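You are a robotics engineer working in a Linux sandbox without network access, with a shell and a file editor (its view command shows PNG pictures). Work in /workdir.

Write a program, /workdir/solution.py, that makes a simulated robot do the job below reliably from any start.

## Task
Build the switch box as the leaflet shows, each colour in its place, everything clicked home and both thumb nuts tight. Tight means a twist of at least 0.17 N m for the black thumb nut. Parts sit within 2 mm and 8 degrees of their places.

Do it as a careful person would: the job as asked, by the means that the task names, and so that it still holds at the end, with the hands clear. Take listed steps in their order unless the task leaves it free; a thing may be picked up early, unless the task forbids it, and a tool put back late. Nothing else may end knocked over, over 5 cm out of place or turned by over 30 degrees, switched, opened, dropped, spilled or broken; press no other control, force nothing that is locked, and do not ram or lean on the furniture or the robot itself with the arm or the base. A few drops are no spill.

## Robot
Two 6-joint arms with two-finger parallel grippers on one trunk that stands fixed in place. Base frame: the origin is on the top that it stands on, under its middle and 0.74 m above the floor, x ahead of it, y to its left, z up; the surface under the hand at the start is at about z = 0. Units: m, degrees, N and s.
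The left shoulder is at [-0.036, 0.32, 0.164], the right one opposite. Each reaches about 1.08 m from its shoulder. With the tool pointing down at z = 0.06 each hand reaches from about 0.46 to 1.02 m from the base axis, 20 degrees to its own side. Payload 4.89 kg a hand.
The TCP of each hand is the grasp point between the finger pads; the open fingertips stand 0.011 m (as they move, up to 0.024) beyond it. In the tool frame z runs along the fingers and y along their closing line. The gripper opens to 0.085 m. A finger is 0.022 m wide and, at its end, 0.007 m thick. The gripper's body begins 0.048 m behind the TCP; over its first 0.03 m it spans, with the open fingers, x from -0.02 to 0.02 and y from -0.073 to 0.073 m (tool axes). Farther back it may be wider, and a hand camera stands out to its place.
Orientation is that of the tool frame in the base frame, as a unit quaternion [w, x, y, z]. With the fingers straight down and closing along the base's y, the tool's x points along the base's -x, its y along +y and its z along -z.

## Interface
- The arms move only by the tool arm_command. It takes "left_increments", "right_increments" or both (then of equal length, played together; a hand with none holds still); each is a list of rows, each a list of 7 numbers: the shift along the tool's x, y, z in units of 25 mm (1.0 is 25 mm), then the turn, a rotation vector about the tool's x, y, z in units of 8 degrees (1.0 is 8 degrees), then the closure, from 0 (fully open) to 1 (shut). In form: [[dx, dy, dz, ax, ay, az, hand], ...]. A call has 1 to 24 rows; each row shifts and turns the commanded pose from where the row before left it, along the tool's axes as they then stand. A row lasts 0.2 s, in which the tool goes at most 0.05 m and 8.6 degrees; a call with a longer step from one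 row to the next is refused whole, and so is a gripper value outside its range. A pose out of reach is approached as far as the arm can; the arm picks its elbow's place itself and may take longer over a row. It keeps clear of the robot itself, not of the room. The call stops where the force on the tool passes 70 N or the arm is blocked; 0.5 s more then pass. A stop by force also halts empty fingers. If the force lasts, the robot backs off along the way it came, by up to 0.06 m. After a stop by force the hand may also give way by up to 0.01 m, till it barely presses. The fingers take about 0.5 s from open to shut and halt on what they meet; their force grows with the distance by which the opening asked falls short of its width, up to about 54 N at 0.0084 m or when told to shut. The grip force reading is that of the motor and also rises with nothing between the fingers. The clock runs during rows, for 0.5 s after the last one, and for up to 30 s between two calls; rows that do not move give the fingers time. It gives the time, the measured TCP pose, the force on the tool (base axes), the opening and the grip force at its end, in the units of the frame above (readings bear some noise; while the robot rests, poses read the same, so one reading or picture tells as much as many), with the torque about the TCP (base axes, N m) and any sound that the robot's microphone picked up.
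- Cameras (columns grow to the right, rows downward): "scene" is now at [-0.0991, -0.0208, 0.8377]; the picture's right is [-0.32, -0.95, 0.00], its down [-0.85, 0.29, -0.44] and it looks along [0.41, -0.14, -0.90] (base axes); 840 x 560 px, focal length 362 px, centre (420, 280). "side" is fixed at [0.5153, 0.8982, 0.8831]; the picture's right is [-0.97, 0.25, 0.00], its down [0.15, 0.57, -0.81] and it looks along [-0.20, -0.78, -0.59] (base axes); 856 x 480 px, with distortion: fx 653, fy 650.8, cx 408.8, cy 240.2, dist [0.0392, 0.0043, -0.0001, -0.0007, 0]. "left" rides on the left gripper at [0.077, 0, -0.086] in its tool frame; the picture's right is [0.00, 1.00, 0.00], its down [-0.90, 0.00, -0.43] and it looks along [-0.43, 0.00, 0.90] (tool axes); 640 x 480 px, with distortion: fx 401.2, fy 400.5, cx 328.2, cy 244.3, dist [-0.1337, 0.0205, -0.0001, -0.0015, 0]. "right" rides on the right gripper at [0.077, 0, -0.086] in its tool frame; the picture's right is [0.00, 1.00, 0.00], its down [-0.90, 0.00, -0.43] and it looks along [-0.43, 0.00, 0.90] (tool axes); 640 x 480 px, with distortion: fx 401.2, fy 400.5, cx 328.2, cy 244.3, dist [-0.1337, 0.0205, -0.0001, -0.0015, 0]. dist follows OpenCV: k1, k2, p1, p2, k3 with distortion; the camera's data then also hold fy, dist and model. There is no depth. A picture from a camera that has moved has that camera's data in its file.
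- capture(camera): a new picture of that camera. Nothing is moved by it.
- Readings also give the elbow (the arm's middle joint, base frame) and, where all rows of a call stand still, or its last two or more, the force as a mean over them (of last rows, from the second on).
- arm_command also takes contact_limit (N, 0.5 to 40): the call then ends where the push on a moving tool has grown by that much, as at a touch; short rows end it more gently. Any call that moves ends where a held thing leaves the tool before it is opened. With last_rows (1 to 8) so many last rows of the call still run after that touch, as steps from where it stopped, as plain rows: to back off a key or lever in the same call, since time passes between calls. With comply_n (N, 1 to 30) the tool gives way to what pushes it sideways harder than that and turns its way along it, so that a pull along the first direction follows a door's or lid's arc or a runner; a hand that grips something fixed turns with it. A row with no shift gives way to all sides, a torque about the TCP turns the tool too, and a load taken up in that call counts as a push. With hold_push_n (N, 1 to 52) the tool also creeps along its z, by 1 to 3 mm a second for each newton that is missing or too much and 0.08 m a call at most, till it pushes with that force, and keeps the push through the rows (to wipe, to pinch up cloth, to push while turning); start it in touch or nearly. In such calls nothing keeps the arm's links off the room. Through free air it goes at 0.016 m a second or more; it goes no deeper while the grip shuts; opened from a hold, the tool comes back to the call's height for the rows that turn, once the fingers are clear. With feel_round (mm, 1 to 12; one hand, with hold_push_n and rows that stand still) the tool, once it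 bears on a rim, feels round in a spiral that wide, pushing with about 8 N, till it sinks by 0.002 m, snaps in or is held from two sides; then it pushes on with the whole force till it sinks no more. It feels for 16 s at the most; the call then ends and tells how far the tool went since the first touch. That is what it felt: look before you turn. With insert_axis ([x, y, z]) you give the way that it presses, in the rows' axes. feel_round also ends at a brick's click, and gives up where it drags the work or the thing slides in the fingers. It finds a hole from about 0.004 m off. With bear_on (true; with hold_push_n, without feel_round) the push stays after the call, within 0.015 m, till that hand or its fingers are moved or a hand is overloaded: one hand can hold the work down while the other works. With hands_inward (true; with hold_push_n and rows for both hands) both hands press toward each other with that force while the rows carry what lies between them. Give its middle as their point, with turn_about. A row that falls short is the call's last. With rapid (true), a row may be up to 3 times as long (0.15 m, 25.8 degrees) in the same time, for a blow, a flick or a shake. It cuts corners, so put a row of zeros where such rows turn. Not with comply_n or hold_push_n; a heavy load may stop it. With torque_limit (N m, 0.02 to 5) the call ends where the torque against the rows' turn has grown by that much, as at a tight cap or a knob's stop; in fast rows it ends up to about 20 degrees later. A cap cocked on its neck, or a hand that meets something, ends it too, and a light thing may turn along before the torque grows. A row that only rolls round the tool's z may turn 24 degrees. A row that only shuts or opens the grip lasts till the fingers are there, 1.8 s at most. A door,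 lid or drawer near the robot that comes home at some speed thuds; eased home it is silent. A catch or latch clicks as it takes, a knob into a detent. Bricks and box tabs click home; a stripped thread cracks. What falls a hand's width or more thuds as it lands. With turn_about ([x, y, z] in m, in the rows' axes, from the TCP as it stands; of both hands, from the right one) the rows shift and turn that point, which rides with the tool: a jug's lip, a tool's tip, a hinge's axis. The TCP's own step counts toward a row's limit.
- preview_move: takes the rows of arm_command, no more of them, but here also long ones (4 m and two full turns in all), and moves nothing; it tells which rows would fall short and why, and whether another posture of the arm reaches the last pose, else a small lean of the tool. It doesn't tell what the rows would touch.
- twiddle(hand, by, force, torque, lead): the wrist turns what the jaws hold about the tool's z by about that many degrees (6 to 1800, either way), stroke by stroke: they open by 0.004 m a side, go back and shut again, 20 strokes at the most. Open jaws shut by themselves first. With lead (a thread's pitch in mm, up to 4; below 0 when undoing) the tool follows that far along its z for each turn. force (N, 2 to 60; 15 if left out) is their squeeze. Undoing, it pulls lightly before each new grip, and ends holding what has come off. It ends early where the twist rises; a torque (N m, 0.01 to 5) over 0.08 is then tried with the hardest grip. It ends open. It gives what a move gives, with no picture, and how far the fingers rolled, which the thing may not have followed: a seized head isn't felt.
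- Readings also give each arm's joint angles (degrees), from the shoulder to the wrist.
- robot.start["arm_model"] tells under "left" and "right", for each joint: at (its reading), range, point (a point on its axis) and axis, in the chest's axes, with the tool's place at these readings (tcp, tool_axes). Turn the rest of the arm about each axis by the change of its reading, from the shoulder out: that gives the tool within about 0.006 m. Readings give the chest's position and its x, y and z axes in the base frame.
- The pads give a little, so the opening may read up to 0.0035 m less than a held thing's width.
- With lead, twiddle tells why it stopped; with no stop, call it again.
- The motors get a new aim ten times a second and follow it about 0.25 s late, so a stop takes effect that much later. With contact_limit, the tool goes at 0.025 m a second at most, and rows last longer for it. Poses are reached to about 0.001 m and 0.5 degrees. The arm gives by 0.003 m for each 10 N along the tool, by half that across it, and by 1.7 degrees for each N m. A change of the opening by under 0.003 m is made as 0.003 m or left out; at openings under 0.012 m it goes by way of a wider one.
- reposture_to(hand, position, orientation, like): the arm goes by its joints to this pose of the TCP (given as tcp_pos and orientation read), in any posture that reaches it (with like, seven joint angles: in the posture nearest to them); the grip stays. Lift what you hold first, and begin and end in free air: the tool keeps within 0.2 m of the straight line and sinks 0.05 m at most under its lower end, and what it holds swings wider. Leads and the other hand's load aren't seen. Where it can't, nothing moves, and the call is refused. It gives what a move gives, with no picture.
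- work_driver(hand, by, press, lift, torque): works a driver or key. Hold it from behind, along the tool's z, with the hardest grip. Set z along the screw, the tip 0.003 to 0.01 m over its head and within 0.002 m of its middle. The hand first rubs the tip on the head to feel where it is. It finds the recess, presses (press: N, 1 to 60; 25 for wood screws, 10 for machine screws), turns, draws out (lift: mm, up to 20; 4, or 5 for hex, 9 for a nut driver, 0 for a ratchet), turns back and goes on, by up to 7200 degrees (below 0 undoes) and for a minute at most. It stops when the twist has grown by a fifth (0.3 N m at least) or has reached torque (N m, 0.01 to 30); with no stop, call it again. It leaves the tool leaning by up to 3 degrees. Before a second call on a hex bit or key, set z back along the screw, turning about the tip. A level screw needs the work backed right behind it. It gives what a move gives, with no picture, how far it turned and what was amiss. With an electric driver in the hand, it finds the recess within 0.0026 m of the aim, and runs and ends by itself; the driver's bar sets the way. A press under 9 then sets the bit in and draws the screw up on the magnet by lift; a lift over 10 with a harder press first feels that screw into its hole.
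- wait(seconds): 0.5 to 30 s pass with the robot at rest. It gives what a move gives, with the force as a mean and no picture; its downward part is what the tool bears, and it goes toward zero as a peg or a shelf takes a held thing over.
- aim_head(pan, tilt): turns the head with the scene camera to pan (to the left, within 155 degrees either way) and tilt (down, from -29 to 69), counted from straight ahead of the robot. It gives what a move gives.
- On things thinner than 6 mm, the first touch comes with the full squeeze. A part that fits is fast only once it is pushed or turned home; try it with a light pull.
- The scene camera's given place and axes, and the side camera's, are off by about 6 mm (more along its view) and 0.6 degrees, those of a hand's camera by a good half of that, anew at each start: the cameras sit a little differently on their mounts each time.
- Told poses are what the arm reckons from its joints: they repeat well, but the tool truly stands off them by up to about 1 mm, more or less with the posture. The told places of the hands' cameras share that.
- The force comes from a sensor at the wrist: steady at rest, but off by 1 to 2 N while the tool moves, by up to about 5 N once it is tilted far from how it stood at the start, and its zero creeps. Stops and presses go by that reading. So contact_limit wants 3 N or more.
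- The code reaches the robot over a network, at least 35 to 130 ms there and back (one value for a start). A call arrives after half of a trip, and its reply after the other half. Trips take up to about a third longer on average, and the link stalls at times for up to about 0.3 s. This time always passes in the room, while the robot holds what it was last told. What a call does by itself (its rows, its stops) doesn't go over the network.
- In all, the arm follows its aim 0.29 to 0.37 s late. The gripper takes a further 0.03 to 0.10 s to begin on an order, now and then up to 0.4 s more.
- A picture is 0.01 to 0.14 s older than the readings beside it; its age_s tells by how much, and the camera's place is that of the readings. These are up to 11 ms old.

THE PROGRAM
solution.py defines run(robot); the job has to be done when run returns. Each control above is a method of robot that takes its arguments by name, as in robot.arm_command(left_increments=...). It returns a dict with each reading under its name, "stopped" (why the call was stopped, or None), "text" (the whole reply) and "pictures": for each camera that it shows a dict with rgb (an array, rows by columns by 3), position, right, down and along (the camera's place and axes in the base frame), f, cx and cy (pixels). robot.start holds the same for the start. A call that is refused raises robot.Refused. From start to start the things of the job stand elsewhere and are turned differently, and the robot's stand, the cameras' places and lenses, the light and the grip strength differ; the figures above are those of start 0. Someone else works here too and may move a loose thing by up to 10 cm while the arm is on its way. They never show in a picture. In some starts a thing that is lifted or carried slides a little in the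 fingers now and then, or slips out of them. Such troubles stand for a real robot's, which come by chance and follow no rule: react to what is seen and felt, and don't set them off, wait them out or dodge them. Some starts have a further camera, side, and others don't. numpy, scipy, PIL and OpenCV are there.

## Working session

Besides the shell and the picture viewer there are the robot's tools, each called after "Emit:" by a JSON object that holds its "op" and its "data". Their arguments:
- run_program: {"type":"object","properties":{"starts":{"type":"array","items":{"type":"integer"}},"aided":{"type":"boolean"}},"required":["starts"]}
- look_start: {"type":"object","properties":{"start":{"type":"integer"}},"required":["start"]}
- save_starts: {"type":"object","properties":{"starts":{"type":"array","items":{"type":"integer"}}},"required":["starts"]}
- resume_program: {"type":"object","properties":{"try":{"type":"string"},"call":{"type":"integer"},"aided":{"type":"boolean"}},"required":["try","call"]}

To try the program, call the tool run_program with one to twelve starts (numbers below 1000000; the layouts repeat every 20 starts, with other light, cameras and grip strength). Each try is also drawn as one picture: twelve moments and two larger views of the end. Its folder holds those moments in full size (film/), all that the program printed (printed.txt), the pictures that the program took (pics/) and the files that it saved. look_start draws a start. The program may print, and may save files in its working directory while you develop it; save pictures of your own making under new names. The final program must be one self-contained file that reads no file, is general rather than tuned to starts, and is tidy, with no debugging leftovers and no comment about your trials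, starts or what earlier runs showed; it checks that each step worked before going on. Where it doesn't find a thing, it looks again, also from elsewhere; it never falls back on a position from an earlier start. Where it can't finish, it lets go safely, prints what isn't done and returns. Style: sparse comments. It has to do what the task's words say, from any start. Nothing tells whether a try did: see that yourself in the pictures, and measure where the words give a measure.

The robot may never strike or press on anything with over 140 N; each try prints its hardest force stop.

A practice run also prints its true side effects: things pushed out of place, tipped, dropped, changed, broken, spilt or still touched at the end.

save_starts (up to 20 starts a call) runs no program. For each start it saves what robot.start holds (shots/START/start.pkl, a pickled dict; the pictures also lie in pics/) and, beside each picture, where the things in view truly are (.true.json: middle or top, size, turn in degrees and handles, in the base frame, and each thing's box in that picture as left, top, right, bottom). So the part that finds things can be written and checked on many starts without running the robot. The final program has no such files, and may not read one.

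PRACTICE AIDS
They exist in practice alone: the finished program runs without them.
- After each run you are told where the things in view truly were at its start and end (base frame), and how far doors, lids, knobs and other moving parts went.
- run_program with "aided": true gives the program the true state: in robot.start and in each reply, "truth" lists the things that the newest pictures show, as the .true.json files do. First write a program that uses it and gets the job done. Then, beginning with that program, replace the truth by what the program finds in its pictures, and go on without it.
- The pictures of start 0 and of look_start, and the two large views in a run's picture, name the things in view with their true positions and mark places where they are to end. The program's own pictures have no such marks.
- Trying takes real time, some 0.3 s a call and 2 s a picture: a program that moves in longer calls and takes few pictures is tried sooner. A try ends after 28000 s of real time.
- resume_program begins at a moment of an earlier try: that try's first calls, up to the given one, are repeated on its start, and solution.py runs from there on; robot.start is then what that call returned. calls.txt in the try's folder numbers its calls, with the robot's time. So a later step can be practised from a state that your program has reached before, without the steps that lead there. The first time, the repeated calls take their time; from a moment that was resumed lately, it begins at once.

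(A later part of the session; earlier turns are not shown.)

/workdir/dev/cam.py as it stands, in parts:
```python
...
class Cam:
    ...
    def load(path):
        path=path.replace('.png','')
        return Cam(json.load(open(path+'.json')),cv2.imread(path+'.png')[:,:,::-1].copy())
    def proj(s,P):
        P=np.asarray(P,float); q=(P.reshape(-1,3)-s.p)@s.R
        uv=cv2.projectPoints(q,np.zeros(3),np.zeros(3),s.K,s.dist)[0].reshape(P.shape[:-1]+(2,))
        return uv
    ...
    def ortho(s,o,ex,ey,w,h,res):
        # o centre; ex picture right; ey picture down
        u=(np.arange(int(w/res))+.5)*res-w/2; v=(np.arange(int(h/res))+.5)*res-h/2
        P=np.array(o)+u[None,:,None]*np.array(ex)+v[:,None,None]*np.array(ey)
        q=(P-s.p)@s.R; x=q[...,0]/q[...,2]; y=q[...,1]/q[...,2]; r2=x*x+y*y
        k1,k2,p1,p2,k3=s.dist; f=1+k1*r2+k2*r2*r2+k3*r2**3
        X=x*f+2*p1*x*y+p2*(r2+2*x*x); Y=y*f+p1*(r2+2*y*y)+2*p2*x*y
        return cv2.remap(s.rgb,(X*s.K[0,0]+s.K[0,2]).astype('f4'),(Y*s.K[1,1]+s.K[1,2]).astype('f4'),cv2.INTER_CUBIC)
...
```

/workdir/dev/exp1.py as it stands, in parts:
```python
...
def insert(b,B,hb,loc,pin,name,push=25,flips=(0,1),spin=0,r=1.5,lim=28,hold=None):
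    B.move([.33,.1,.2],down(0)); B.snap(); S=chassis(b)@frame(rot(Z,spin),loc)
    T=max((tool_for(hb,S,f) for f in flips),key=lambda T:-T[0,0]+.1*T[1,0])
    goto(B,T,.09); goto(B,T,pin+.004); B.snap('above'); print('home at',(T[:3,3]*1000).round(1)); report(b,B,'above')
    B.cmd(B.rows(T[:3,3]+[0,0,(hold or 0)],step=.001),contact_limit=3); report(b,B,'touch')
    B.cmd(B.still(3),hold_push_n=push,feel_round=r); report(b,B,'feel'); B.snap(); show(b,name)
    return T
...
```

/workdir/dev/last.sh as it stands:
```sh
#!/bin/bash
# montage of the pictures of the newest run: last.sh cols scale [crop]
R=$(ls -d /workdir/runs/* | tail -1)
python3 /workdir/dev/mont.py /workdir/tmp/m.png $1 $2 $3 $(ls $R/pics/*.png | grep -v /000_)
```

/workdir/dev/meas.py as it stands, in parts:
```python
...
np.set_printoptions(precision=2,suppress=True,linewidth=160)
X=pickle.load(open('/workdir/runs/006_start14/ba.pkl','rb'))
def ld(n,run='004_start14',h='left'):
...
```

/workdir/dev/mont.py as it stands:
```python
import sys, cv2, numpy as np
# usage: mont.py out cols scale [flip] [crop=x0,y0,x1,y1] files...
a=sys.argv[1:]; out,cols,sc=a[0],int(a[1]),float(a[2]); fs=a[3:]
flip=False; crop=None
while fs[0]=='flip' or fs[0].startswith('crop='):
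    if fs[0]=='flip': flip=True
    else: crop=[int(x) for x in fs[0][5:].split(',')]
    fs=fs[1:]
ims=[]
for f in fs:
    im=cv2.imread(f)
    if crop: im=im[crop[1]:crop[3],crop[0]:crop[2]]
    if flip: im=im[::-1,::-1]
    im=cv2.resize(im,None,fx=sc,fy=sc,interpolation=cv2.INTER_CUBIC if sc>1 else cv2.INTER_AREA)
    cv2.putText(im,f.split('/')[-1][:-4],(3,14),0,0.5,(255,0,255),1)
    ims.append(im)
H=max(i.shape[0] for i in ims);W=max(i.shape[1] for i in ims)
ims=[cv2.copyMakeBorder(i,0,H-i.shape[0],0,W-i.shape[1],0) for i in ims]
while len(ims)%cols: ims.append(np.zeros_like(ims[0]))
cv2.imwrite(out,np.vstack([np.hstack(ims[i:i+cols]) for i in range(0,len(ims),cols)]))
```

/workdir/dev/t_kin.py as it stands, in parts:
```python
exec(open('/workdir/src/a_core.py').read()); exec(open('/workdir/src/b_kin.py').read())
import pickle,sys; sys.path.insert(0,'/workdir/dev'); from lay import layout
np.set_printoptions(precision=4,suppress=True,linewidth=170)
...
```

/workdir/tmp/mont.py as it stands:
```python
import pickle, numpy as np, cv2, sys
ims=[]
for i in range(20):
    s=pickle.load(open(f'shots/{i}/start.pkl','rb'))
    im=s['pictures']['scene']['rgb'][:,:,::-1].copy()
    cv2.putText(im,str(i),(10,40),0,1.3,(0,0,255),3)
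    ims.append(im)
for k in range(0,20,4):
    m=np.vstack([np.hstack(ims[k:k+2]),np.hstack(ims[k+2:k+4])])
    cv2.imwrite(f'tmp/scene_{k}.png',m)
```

Emit:
{"op": "run_program", "data": {"starts": [14]}}

```text
start 14: the program ran to its end; ended at 84 s after 102 calls; force stops 0; side effects: none; picture: runs/014_start14/film.png
truly, at the start (base frame, m): steel chassis middle [0.305, 0.14, 0.036], turned -90.0 degrees; grey cover middle [0.419, 0.279, 0.028], turned -70.0 degrees; brown blade fuse middle [0.446, 0.12, 0.002], turned -12.0 degrees; red blade fuse middle [0.202, 0.201, 0.002], turned -5.0 degrees; yellow blade fuse middle [0.402, -0.089, 0.002], turned 131.0 degrees; plug-in relay middle [0.333, -0.016, 0.008], turned -94.0 degrees; black thumb nut middle [0.199, -0.16, 0.008], turned -56.0 degrees; black thumb nut middle [0.219, 0.015, 0.008], turned 175.0 degrees; panel voltmeter middle [0.446, -0.03, 0.011], turned -78.0 degrees; red rocker switch middle [0.142, -0.075, 0.007], turned -5.0 degrees; green rocker switch middle [0.215, -0.109, 0.007], turned 102.0 degrees; yellow rocker switch middle [0.4, 0.067, 0.007], turned -135.0 degrees; blue rocker switch middle [0.397, 0.023, 0.007], turned 7.0 degrees; red pilot lamp middle [0.371, 0.122, 0.006], turned -172.0 degrees; green pilot lamp middle [0.293, -0.016, 0.006], turned 27.0 degrees; yellow pilot lamp middle [0.453, -0.136, 0.006], turned 117.0 degrees
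truly, at the end (base frame, m): steel chassis middle [0.305, 0.14, 0.036], turned -90.0 degrees; grey cover middle [0.419, 0.279, 0.028], turned -70.0 degrees; brown blade fuse middle [0.446, 0.12, 0.002], turned -12.0 degrees; red blade fuse middle [0.202, 0.201, 0.002], turned -5.0 degrees; blue blade fuse middle [0.149, -0.288, 0.002], turned -76.0 degrees; yellow blade fuse middle [0.402, -0.089, 0.002], turned 131.0 degrees; plug-in relay middle [0.333, -0.016, 0.008], turned -94.0 degrees; black thumb nut middle [0.199, -0.16, 0.008], turned -56.0 degrees; black thumb nut middle [0.219, 0.015, 0.008], turned 175.0 degrees; panel voltmeter middle [0.446, -0.03, 0.011], turned -78.0 degrees; red rocker switch middle [0.142, -0.075, 0.007], turned -5.0 degrees; green rocker switch middle [0.215, -0.109, 0.007], turned 102.0 degrees; yellow rocker switch middle [0.4, 0.067, 0.007], turned -135.0 degrees; blue rocker switch middle [0.397, 0.023, 0.007], turned 7.0 degrees; red pilot lamp middle [0.371, 0.122, 0.006], turned -172.0 degrees; green pilot lamp middle [0.293, -0.016, 0.006], turned 27.0 degrees
 clear posture reaches the last pose from here; it does with the tool turned by [-11.0, 11.0, 0.0] degrees about the base axes) 0.14
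pole r=0.1 yaw=90 | left hand would fall short: row 4 (row 4: the arm would meet the robot's body; short by 0.036 m and 0.0 degrees; no clear posture reaches the last pose from here) 0.15
pole r=0.1 yaw=-90 | left hand would fall short: row 4 (row 4: the arm would meet the robot's body; short by 0.036 m and 0.0 degrees; no clear posture reaches the last pose from here) 0.14
pole r=0.1 yaw=170 | left hand would fall short: row 2, 3, 4 (row 2: joint 6 at its end (1 is at the shoulder); short by 0.074 m and 39.0 degrees; another posture of the arm reaches the last pose) 0.13
pole r=0.08 yaw=0 | left hand would fall short: row 3, 4 (row 3: the arm would meet the robot's body; short by 0.006 m and 0.0 degrees; no clear posture reaches the last pose from here; it does with the tool turned by [0.0, 15.0, 0.0] degrees about the base axes) 0.14
pole r=0.08 yaw=90 | left hand would fall short: row 4 (row 4: the arm would meet the robot's body; short by 0.093 m and 0.0 degrees; no clear posture reaches the last pose from here) 0.15
pole r=0.08 yaw=-90 | left hand would fall short: row 4 (row 4: the arm would meet the robot's body; short by 0.093 m and 0.0 degrees; no clear posture reaches the last pose from here) 0.15
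pole r=0.08 yaw=170 | left hand would fall short: row 2, 3, 4 (row 2: joint 6 at its end (1 is at the shoulder); short by 0.082 m and 40.0 degrees; another posture of the arm reaches the last pose) 0.13
pole r=0.06 yaw=0 | left hand would fall short: row 3, 4 (row 3: the arm would meet the robot's body; short by 0.026 m and 0.0 degrees; no clear posture reaches the last pose from here; it does with the tool turned by [-30.0, 0.0, 0.0] degrees about the base axes) 0.15
pole r=0.06 yaw=90 | left hand would fall short: row 3, 4 (row 3: the arm would meet the robot's body; short by 0.019 m and 0.0 degrees; no clear posture reaches the last pose from here) 0.16
pole r=0.06 yaw=-90 | left hand would fall short: row 3, 4 (row 3: the arm would meet the robot's body; short by 0.019 m and 0.0 degrees; no clear posture reaches the last pose from here) 0.16
pole r=0.06 yaw=170 | left hand would fall short: row 2, 3, 4 (row 2: joint 6 at its end (1 is at the shoulder); short by 0.091 m and 41.0 degrees; no clear posture reaches the last pose from here; it does with the tool turned by [-9.0, 12.0, 0.0] degrees about the base axes) 0.13
```

```bash
cd /workdir; cut -c1-260 runs/014_start14/printed.txt | sed 's/hand would fall short//; s/the arm would meet/meet/; s/no clear posture reaches the last pose from here/NOPOSTURE/'; bash dev/last.sh 4 0.75
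```

```text
near base r=0.28 yaw=180 | right : row 2, 3, 4 (row 2: joint 6 at its end (1 is at the shoulder); short by 0.025 m and 20.0 degrees; another posture of the arm reaches the last pose) 0.12
near base r=0.28 yaw=90 | every row is in reach 0.1
near base r=0.28 yaw=0 | every row is in reach 0.29
near base r=0.28 yaw=-90 | every row is in reach 0.1
near base r=0.25 yaw=180 | right : row 2, 3, 4 (row 2: joint 6 at its end (1 is at the shoulder); short by 0.025 m and 21.0 degrees; NOPOSTURE; it does with the tool turned by [14.0, -5.0, 0.0] degree
near base r=0.25 yaw=90 | right : row 4 (row 4: meet the robot's body; short by 0.004 m and 0.0 degrees; NOPOSTURE; it does with the tool turned by [-5.0, -14.0, 0.0] degrees about the b
near base r=0.25 yaw=0 | right : row 4 (row 4: meet the robot's body; short by 0.004 m and 0.0 degrees; NOPOSTURE; it does with the tool turned by [-6.0, 14.0, 0.0] degrees about the bas
near base r=0.25 yaw=-90 | right : row 4 (row 4: meet the robot's body; short by 0.004 m and 0.0 degrees; NOPOSTURE; it does with the tool turned by [5.0, 14.0, 0.0] degrees about the ba
near base r=0.23 yaw=180 | right : row 2, 3, 4 (row 2: joint 6 at its end (1 is at the shoulder); short by 0.027 m and 22.0 degrees; NOPOSTURE; it does with the tool turned by [6.0, -14.0, 0.0] degree
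near base r=0.23 yaw=90 | right : row 4 (row 4: meet the robot's body; short by 0.025 m and 0.0 degrees; NOPOSTURE; it does with the tool turned by [-14.0, -6.0, 0.0] degrees about the b
near base r=0.23 yaw=0 | right : row 4 (row 4: meet the robot's body; short by 0.025 m and 0.0 degrees; NOPOSTURE; it does with the tool turned by [-6.0, 14.0, 0.0] degrees about the bas
near base r=0.23 yaw=-90 | right : row 4 (row 4: meet the robot's body; short by 0.025 m and 0.0 degrees; NOPOSTURE; it does with the tool turned by [5.0, 14.0, 0.0] degrees about the ba
near base r=0.21 yaw=180 | right : row 2, 3, 4 (row 2: joint 6 at its end (1 is at the shoulder); short by 0.03 m and 23.0 degrees; NOPOSTURE; it does with the tool turned by [-14.0, -6.0, 0.0] degree
near base r=0.21 yaw=90 | right : row 3, 4 (row 3: meet the robot's body; short by 0.015 m and 0.0 degrees; NOPOSTURE; it does with the tool turned by [-14.0, -6.0, 0.0] degrees about th
near base r=0.21 yaw=0 | right : row 3, 4 (row 3: meet the robot's body; short by 0.015 m and 0.0 degrees; NOPOSTURE; it does with the tool turned by [-14.0, 5.0, 0.0] degrees about the 
near base r=0.21 yaw=-90 | right : row 3, 4 (row 3: meet the robot's body; short by 0.015 m and 0.0 degrees; NOPOSTURE; it does with the tool turned by [5.0, 14.0, 0.0] degrees about the
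near base r=0.19 yaw=180 | right : row 2, 3, 4 (row 2: joint 6 at its end (1 is at the shoulder); short by 0.034 m and 24.0 degrees; another posture of the arm reaches the last pose) 0.12
near base r=0.19 yaw=90 | right : row 3, 4 (row 3: meet the robot's body; short by 0.036 m and 0.0 degrees; another posture of the arm reaches the last pose) 0.14
near base r=0.19 yaw=0 | right : row 3, 4 (row 3: meet the robot's body; short by 0.036 m and 0.0 degrees; another posture of the arm reaches the last pose) 0.13
near base r=0.19 yaw=-90 | right : row 3, 4 (row 3: meet the robot's body; short by 0.036 m and 0.0 degrees; another posture of the arm reaches the last pose) 0.13
near base r=0.17 yaw=180 | right : row 2, 3, 4 (row 2: joint 6 at its end (1 is at the shoulder); short by 0.038 m and 24.0 degrees; NOPOSTURE; it does with the tool turned by [-14.0, 5.0, 0.0] degree
near base r=0.17 yaw=90 | right : row 3, 4 (row 3: meet the robot's body; short by 0.057 m and 0.0 degrees; NOPOSTURE; it does with the tool turned by [-13.0, 27.0, 0.0] degrees about th
near base r=0.17 yaw=0 | right : row 3, 4 (row 3: meet the robot's body; short by 0.057 m and 0.0 degrees; NOPOSTURE; it does with the tool turned by [-28.0, 10.0, 0.0] degrees about the
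near base r=0.17 yaw=-90 | right : row 3, 4 (row 3: meet the robot's body; short by 0.057 m and 0.0 degrees; NOPOSTURE; it does with the tool turned by [10.0, 28.0, 0.0] degrees about th
pole r=0.14 yaw=0 | every row is in reach 0.1
pole r=0.14 yaw=90 | every row is in reach 0.11
pole r=0.14 yaw=-90 | every row is in reach 0.11
pole r=0.14 yaw=170 | left : row 2, 3, 4 (row 2: joint 6 at its end (1 is at the shoulder); short by 0.062 m and 37.0 degrees; another posture of the arm reaches the last pose) 0.13
pole r=0.12 yaw=0 | every row is in reach 0.11
pole r=0.12 yaw=90 | every row is in reach 0.11
pole r=0.12 yaw=-90 | every row is in reach 0.11
pole r=0.12 yaw=170 | left : row 2, 3, 4 (row 2: joint 6 at its end (1 is at the shoulder); short by 0.067 m and 38.0 degrees; another posture of the arm reaches the last pose) 0.13
pole r=0.1 yaw=0 | left : row 4 (row 4: meet the robot's body; short by 0.038 m and 0.0 degrees; NOPOSTURE; it does with the tool turned by [-11.0, 11.0, 0.0] degrees about the base axes
pole r=0.1 yaw=90 | left : row 4 (row 4: meet the robot's body; short by 0.036 m and 0.0 degrees; NOPOSTURE) 0.15
pole r=0.1 yaw=-90 | left : row 4 (row 4: meet the robot's body; short by 0.036 m and 0.0 degrees; NOPOSTURE) 0.14
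pole r=0.1 yaw=170 | left : row 2, 3, 4 (row 2: joint 6 at its end (1 is at the shoulder); short by 0.074 m and 39.0 degrees; another posture of the arm reaches the last pose) 0.13
pole r=0.08 yaw=0 | left : row 3, 4 (row 3: meet the robot's body; short by 0.006 m and 0.0 degrees; NOPOSTURE; it does with the tool turned by [0.0, 15.0, 0.0] degrees about the base ax
pole r=0.08 yaw=90 | left : row 4 (row 4: meet the robot's body; short by 0.093 m and 0.0 degrees; NOPOSTURE) 0.15
pole r=0.08 yaw=-90 | left : row 4 (row 4: meet the robot's body; short by 0.093 m and 0.0 degrees; NOPOSTURE) 0.15
pole r=0.08 yaw=170 | left : row 2, 3, 4 (row 2: joint 6 at its end (1 is at the shoulder); short by 0.082 m and 40.0 degrees; another posture of the arm reaches the last pose) 0.13
pole r=0.06 yaw=0 | left : row 3, 4 (row 3: meet the robot's body; short by 0.026 m and 0.0 degrees; NOPOSTURE; it does with the tool turned by [-30.0, 0.0, 0.0] degrees about the base a
pole r=0.06 yaw=90 | left : row 3, 4 (row 3: meet the robot's body; short by 0.019 m and 0.0 degrees; NOPOSTURE) 0.16
pole r=0.06 yaw=-90 | left : row 3, 4 (row 3: meet the robot's body; short by 0.019 m and 0.0 degrees; NOPOSTURE) 0.16
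pole r=0.06 yaw=170 | left : row 2, 3, 4 (row 2: joint 6 at its end (1 is at the shoulder); short by 0.091 m and 41.0 degrees; NOPOSTURE; it does with the tool turned by [-9.0, 12.0, 0.0] degrees abou
```

View /workdir/tmp/m.png

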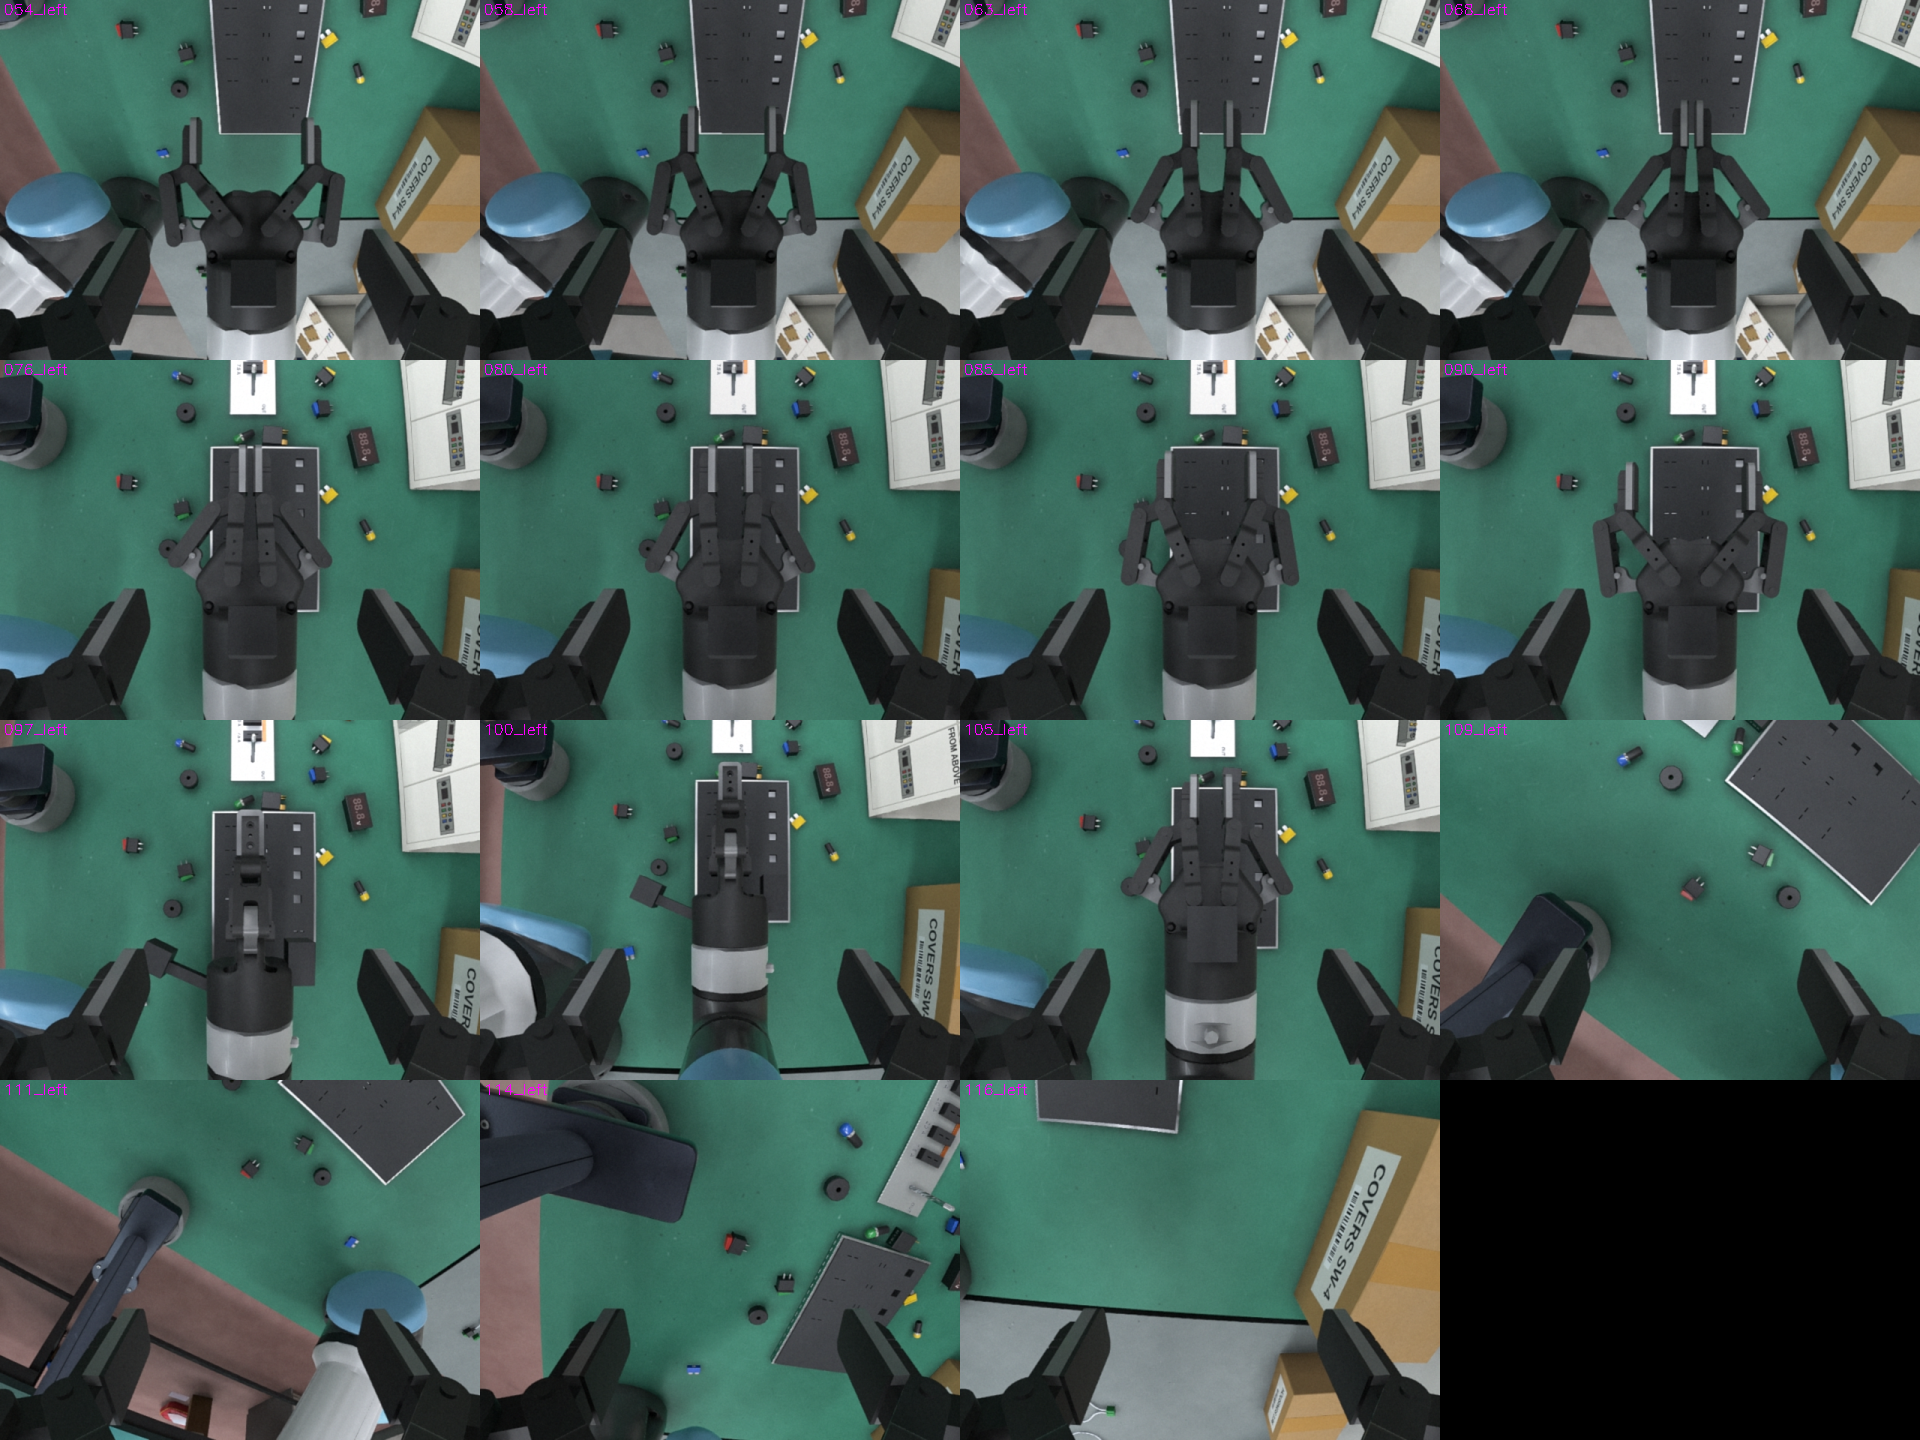

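```bash
cd /workdir; cat > dev/t_grip.py <<'E'
import sys,pickle; sys.path.insert(0,'/workdir/dev')
from cam import *; from ba import fix
Xc=pickle.load(open('/workdir/runs/006_start14/ba.pkl','rb'))
L=pickle.load(open('/workdir/runs/014_start14/log.pkl','rb'))
ims=[]
for i,ax in ((0,1),(1,1),(2,1),(3,1),(8,0),(9,0)):
    d=L[i]; c=fix(d,Xc['left']); p,R=d['other']; res=.0004; H=.26 
    o=p-R[:,2]*.1+(R[:,0]*-0.008 if ax==1 else 0)
    im=c.ortho(o,R[:,ax],-R[:,2],.22,H,res)[:,:,::-1].copy(); im=(255*(im/255.)**.55).astype('u1')
    for k in range(-20,21):
        u=int(round((k*.01+.11)/res)); v=int(round((.03-k*.01)/res))
        col=(0,0,255) if k%5==0 else (255,200,0)
        o2=im.copy(); cv2.line(o2,(u,0),(u,999),col,1); cv2.line(o2,(0,v),(999,v),col,1); im=cv2.addWeighted(im,.55,o2,.45,0)
    cv2.putText(im,str(d['ow']),(5,20),0,.6,(255,0,255),2); ims.append(im)
cv2.imwrite('tmp/a.png',np.vstack([np.hstack(ims[:3]),np.hstack(ims[3:])]))
E
python3 dev/t_grip.py
```

```text
(no output)
```

View /workdir/tmp/a.png

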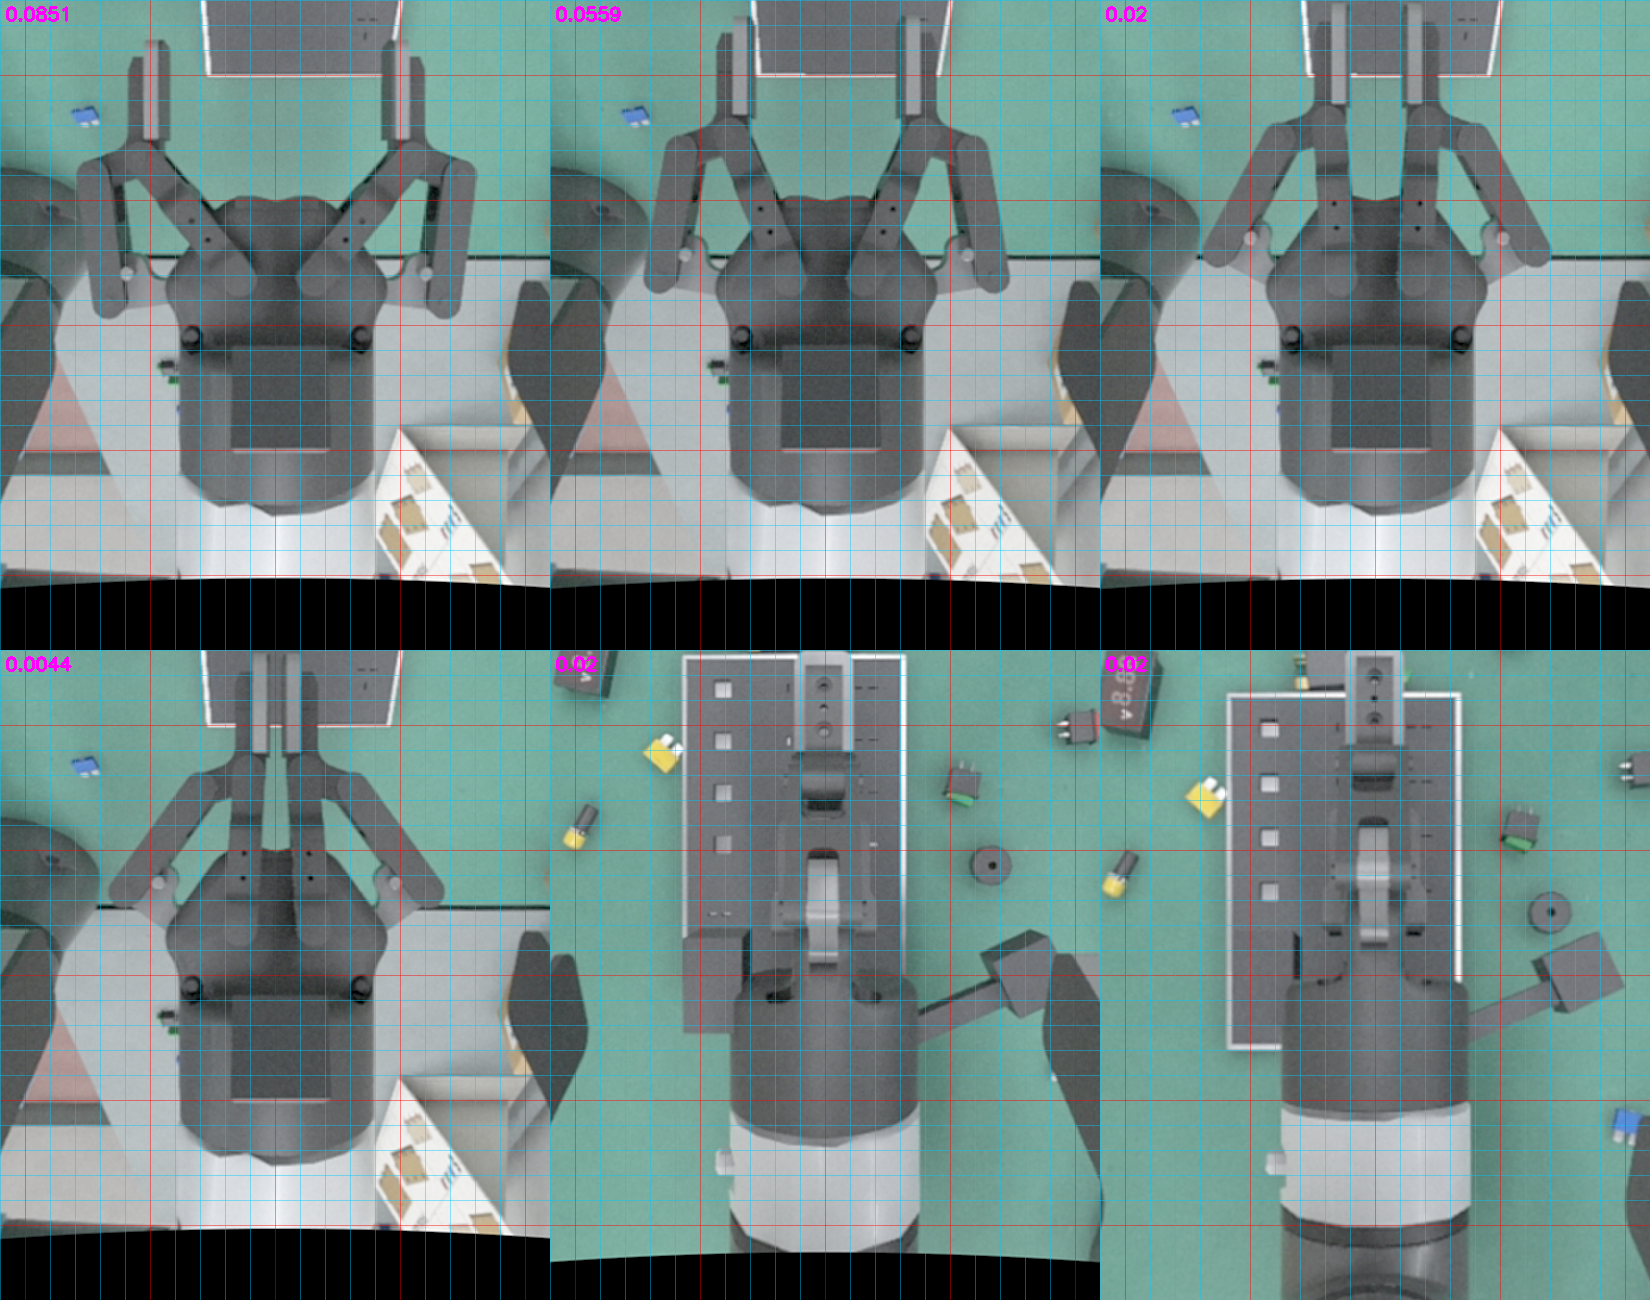

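```bash
cd /workdir; cat > dev/t_fing.py <<'E'
import sys,pickle; sys.path.insert(0,'/workdir/dev')
from cam import *; from ba import fix
Xc=pickle.load(open('/workdir/runs/006_start14/ba.pkl','rb'))
L=[d for d in pickle.load(open('/workdir/runs/006_start14/log.pkl','rb')) if d['tag']=='finger']
def tip(w): return float(np.interp(w,[0,.013,.0207,.0255,.0337,.0429,.057,.085],[.0246,.0246,.0243,.024,.0234,.0223,.0199,.0111]))
print([(d['hand'],d['width']) for d in L])
ims=[]
for i in (0,2,4,6):
    d=L[i]; c=fix(d,Xc[d['hand']]); p,R=d['tcp']; w=d['width']; t=tip(w); S=4
    for sg in (-1,1):
        P=np.array([[x,sg*(w/2+y),t-z] for x in(-.011,.011) for y in(0,.007) for z in(0,.0375)])
        uv=c.proj(P@R.T+p); o=(uv.mean(0)-[55,95]).astype(int); o[1]=min(o[1],480-190)
        im=d['rgb'][o[1]:o[1]+190,o[0]:o[0]+110,::-1]; im=cv2.resize((255*(im/255.)**.5).astype('u1'),None,fx=S,fy=S,interpolation=cv2.INTER_CUBIC)
        for q in uv: cv2.circle(im,tuple(np.round((q-o+.5)*S-.5).astype(int)),2,(0,0,255),-1)
        ims.append(im)
cv2.imwrite('tmp/a.png',np.vstack([np.hstack(ims[:4]),np.hstack(ims[4:])]))
E
python3 dev/t_fing.py
```

```text
[('left', 0.0851), ('left', 0.0603), ('left', 0.0403), ('left', 0.0303), ('left', 0.0204), ('left', 0.0126), ('left', 0.0067), ('left', 0.0847), ('right', 0.0851), ('right', 0.0599), ('right', 0.04), ('right', 0.03), ('right', 0.02), ('right', 0.0118), ('right', 0.0063), ('right', 0.0851)]
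```

View /workdir/tmp/a.png

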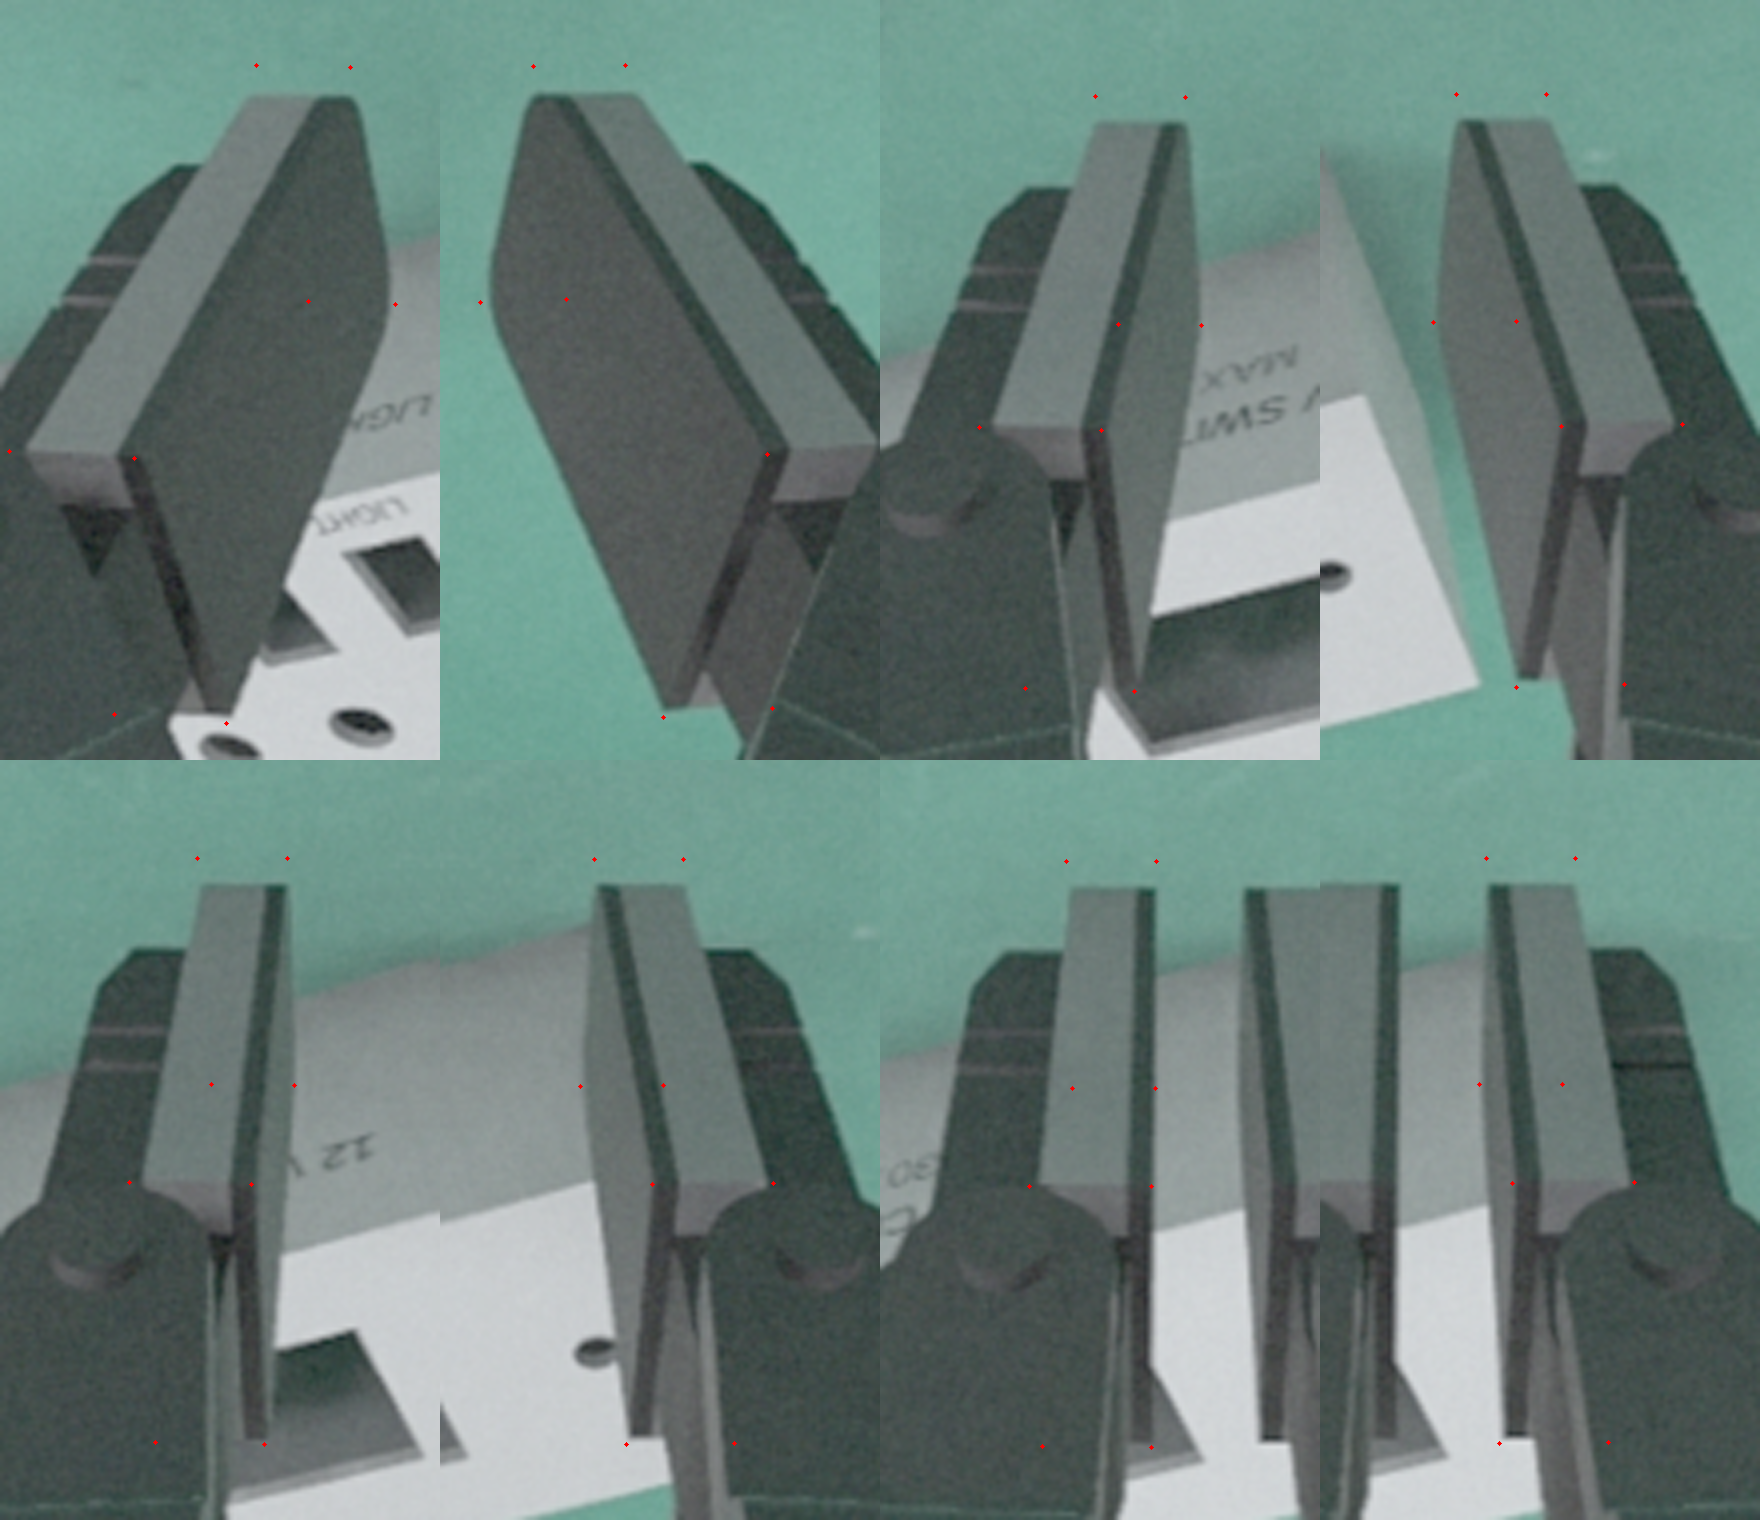

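```bash
cd /workdir; cat > dev/t_pole.py <<'E'
import sys,pickle; sys.path.insert(0,'/workdir/dev')
from cam import *; from ba import fix
import itertools
Xc=pickle.load(open('/workdir/runs/006_start14/ba.pkl','rb'))
L=pickle.load(open('/workdir/runs/014_start14/log.pkl','rb'))
cs=[fix(L[i],Xc['left']) for i in (4,11,12,13)]+[Cam.load(f'/workdir/shots/{s}/pics/000_side') for s in (14,0)]
ims=[]
for c in cs:
    im=cv2.resize((255*(c.rgb[:,:,::-1]/255.)**.6).astype('u1'),None,fx=1.3,fy=1.3)
    for z,col in ((0,(0,0,255)),(.05,(0,160,255)),(.1,(0,255,255)),(.15,(0,255,0)),(.2,(255,255,0)),(.25,(255,0,255))):
        a=np.linspace(0,6.283,40); P=np.c_[.045*np.cos(a),.045*np.sin(a),0*a+z]
        cv2.polylines(im,[np.round(c.proj(P)*1.3).astype('i4')],True,col,1)
    ims.append(cv2.copyMakeBorder(im,0,0,0,1113-im.shape[1],0)[:,:950] if im.shape[1]<900 else im[:,-950:])
cv2.imwrite('tmp/a.png',np.vstack([np.hstack(ims[i:i+2]) for i in (0,2,4)]))
E
python3 dev/t_pole.py
```

```text
(no output)
```

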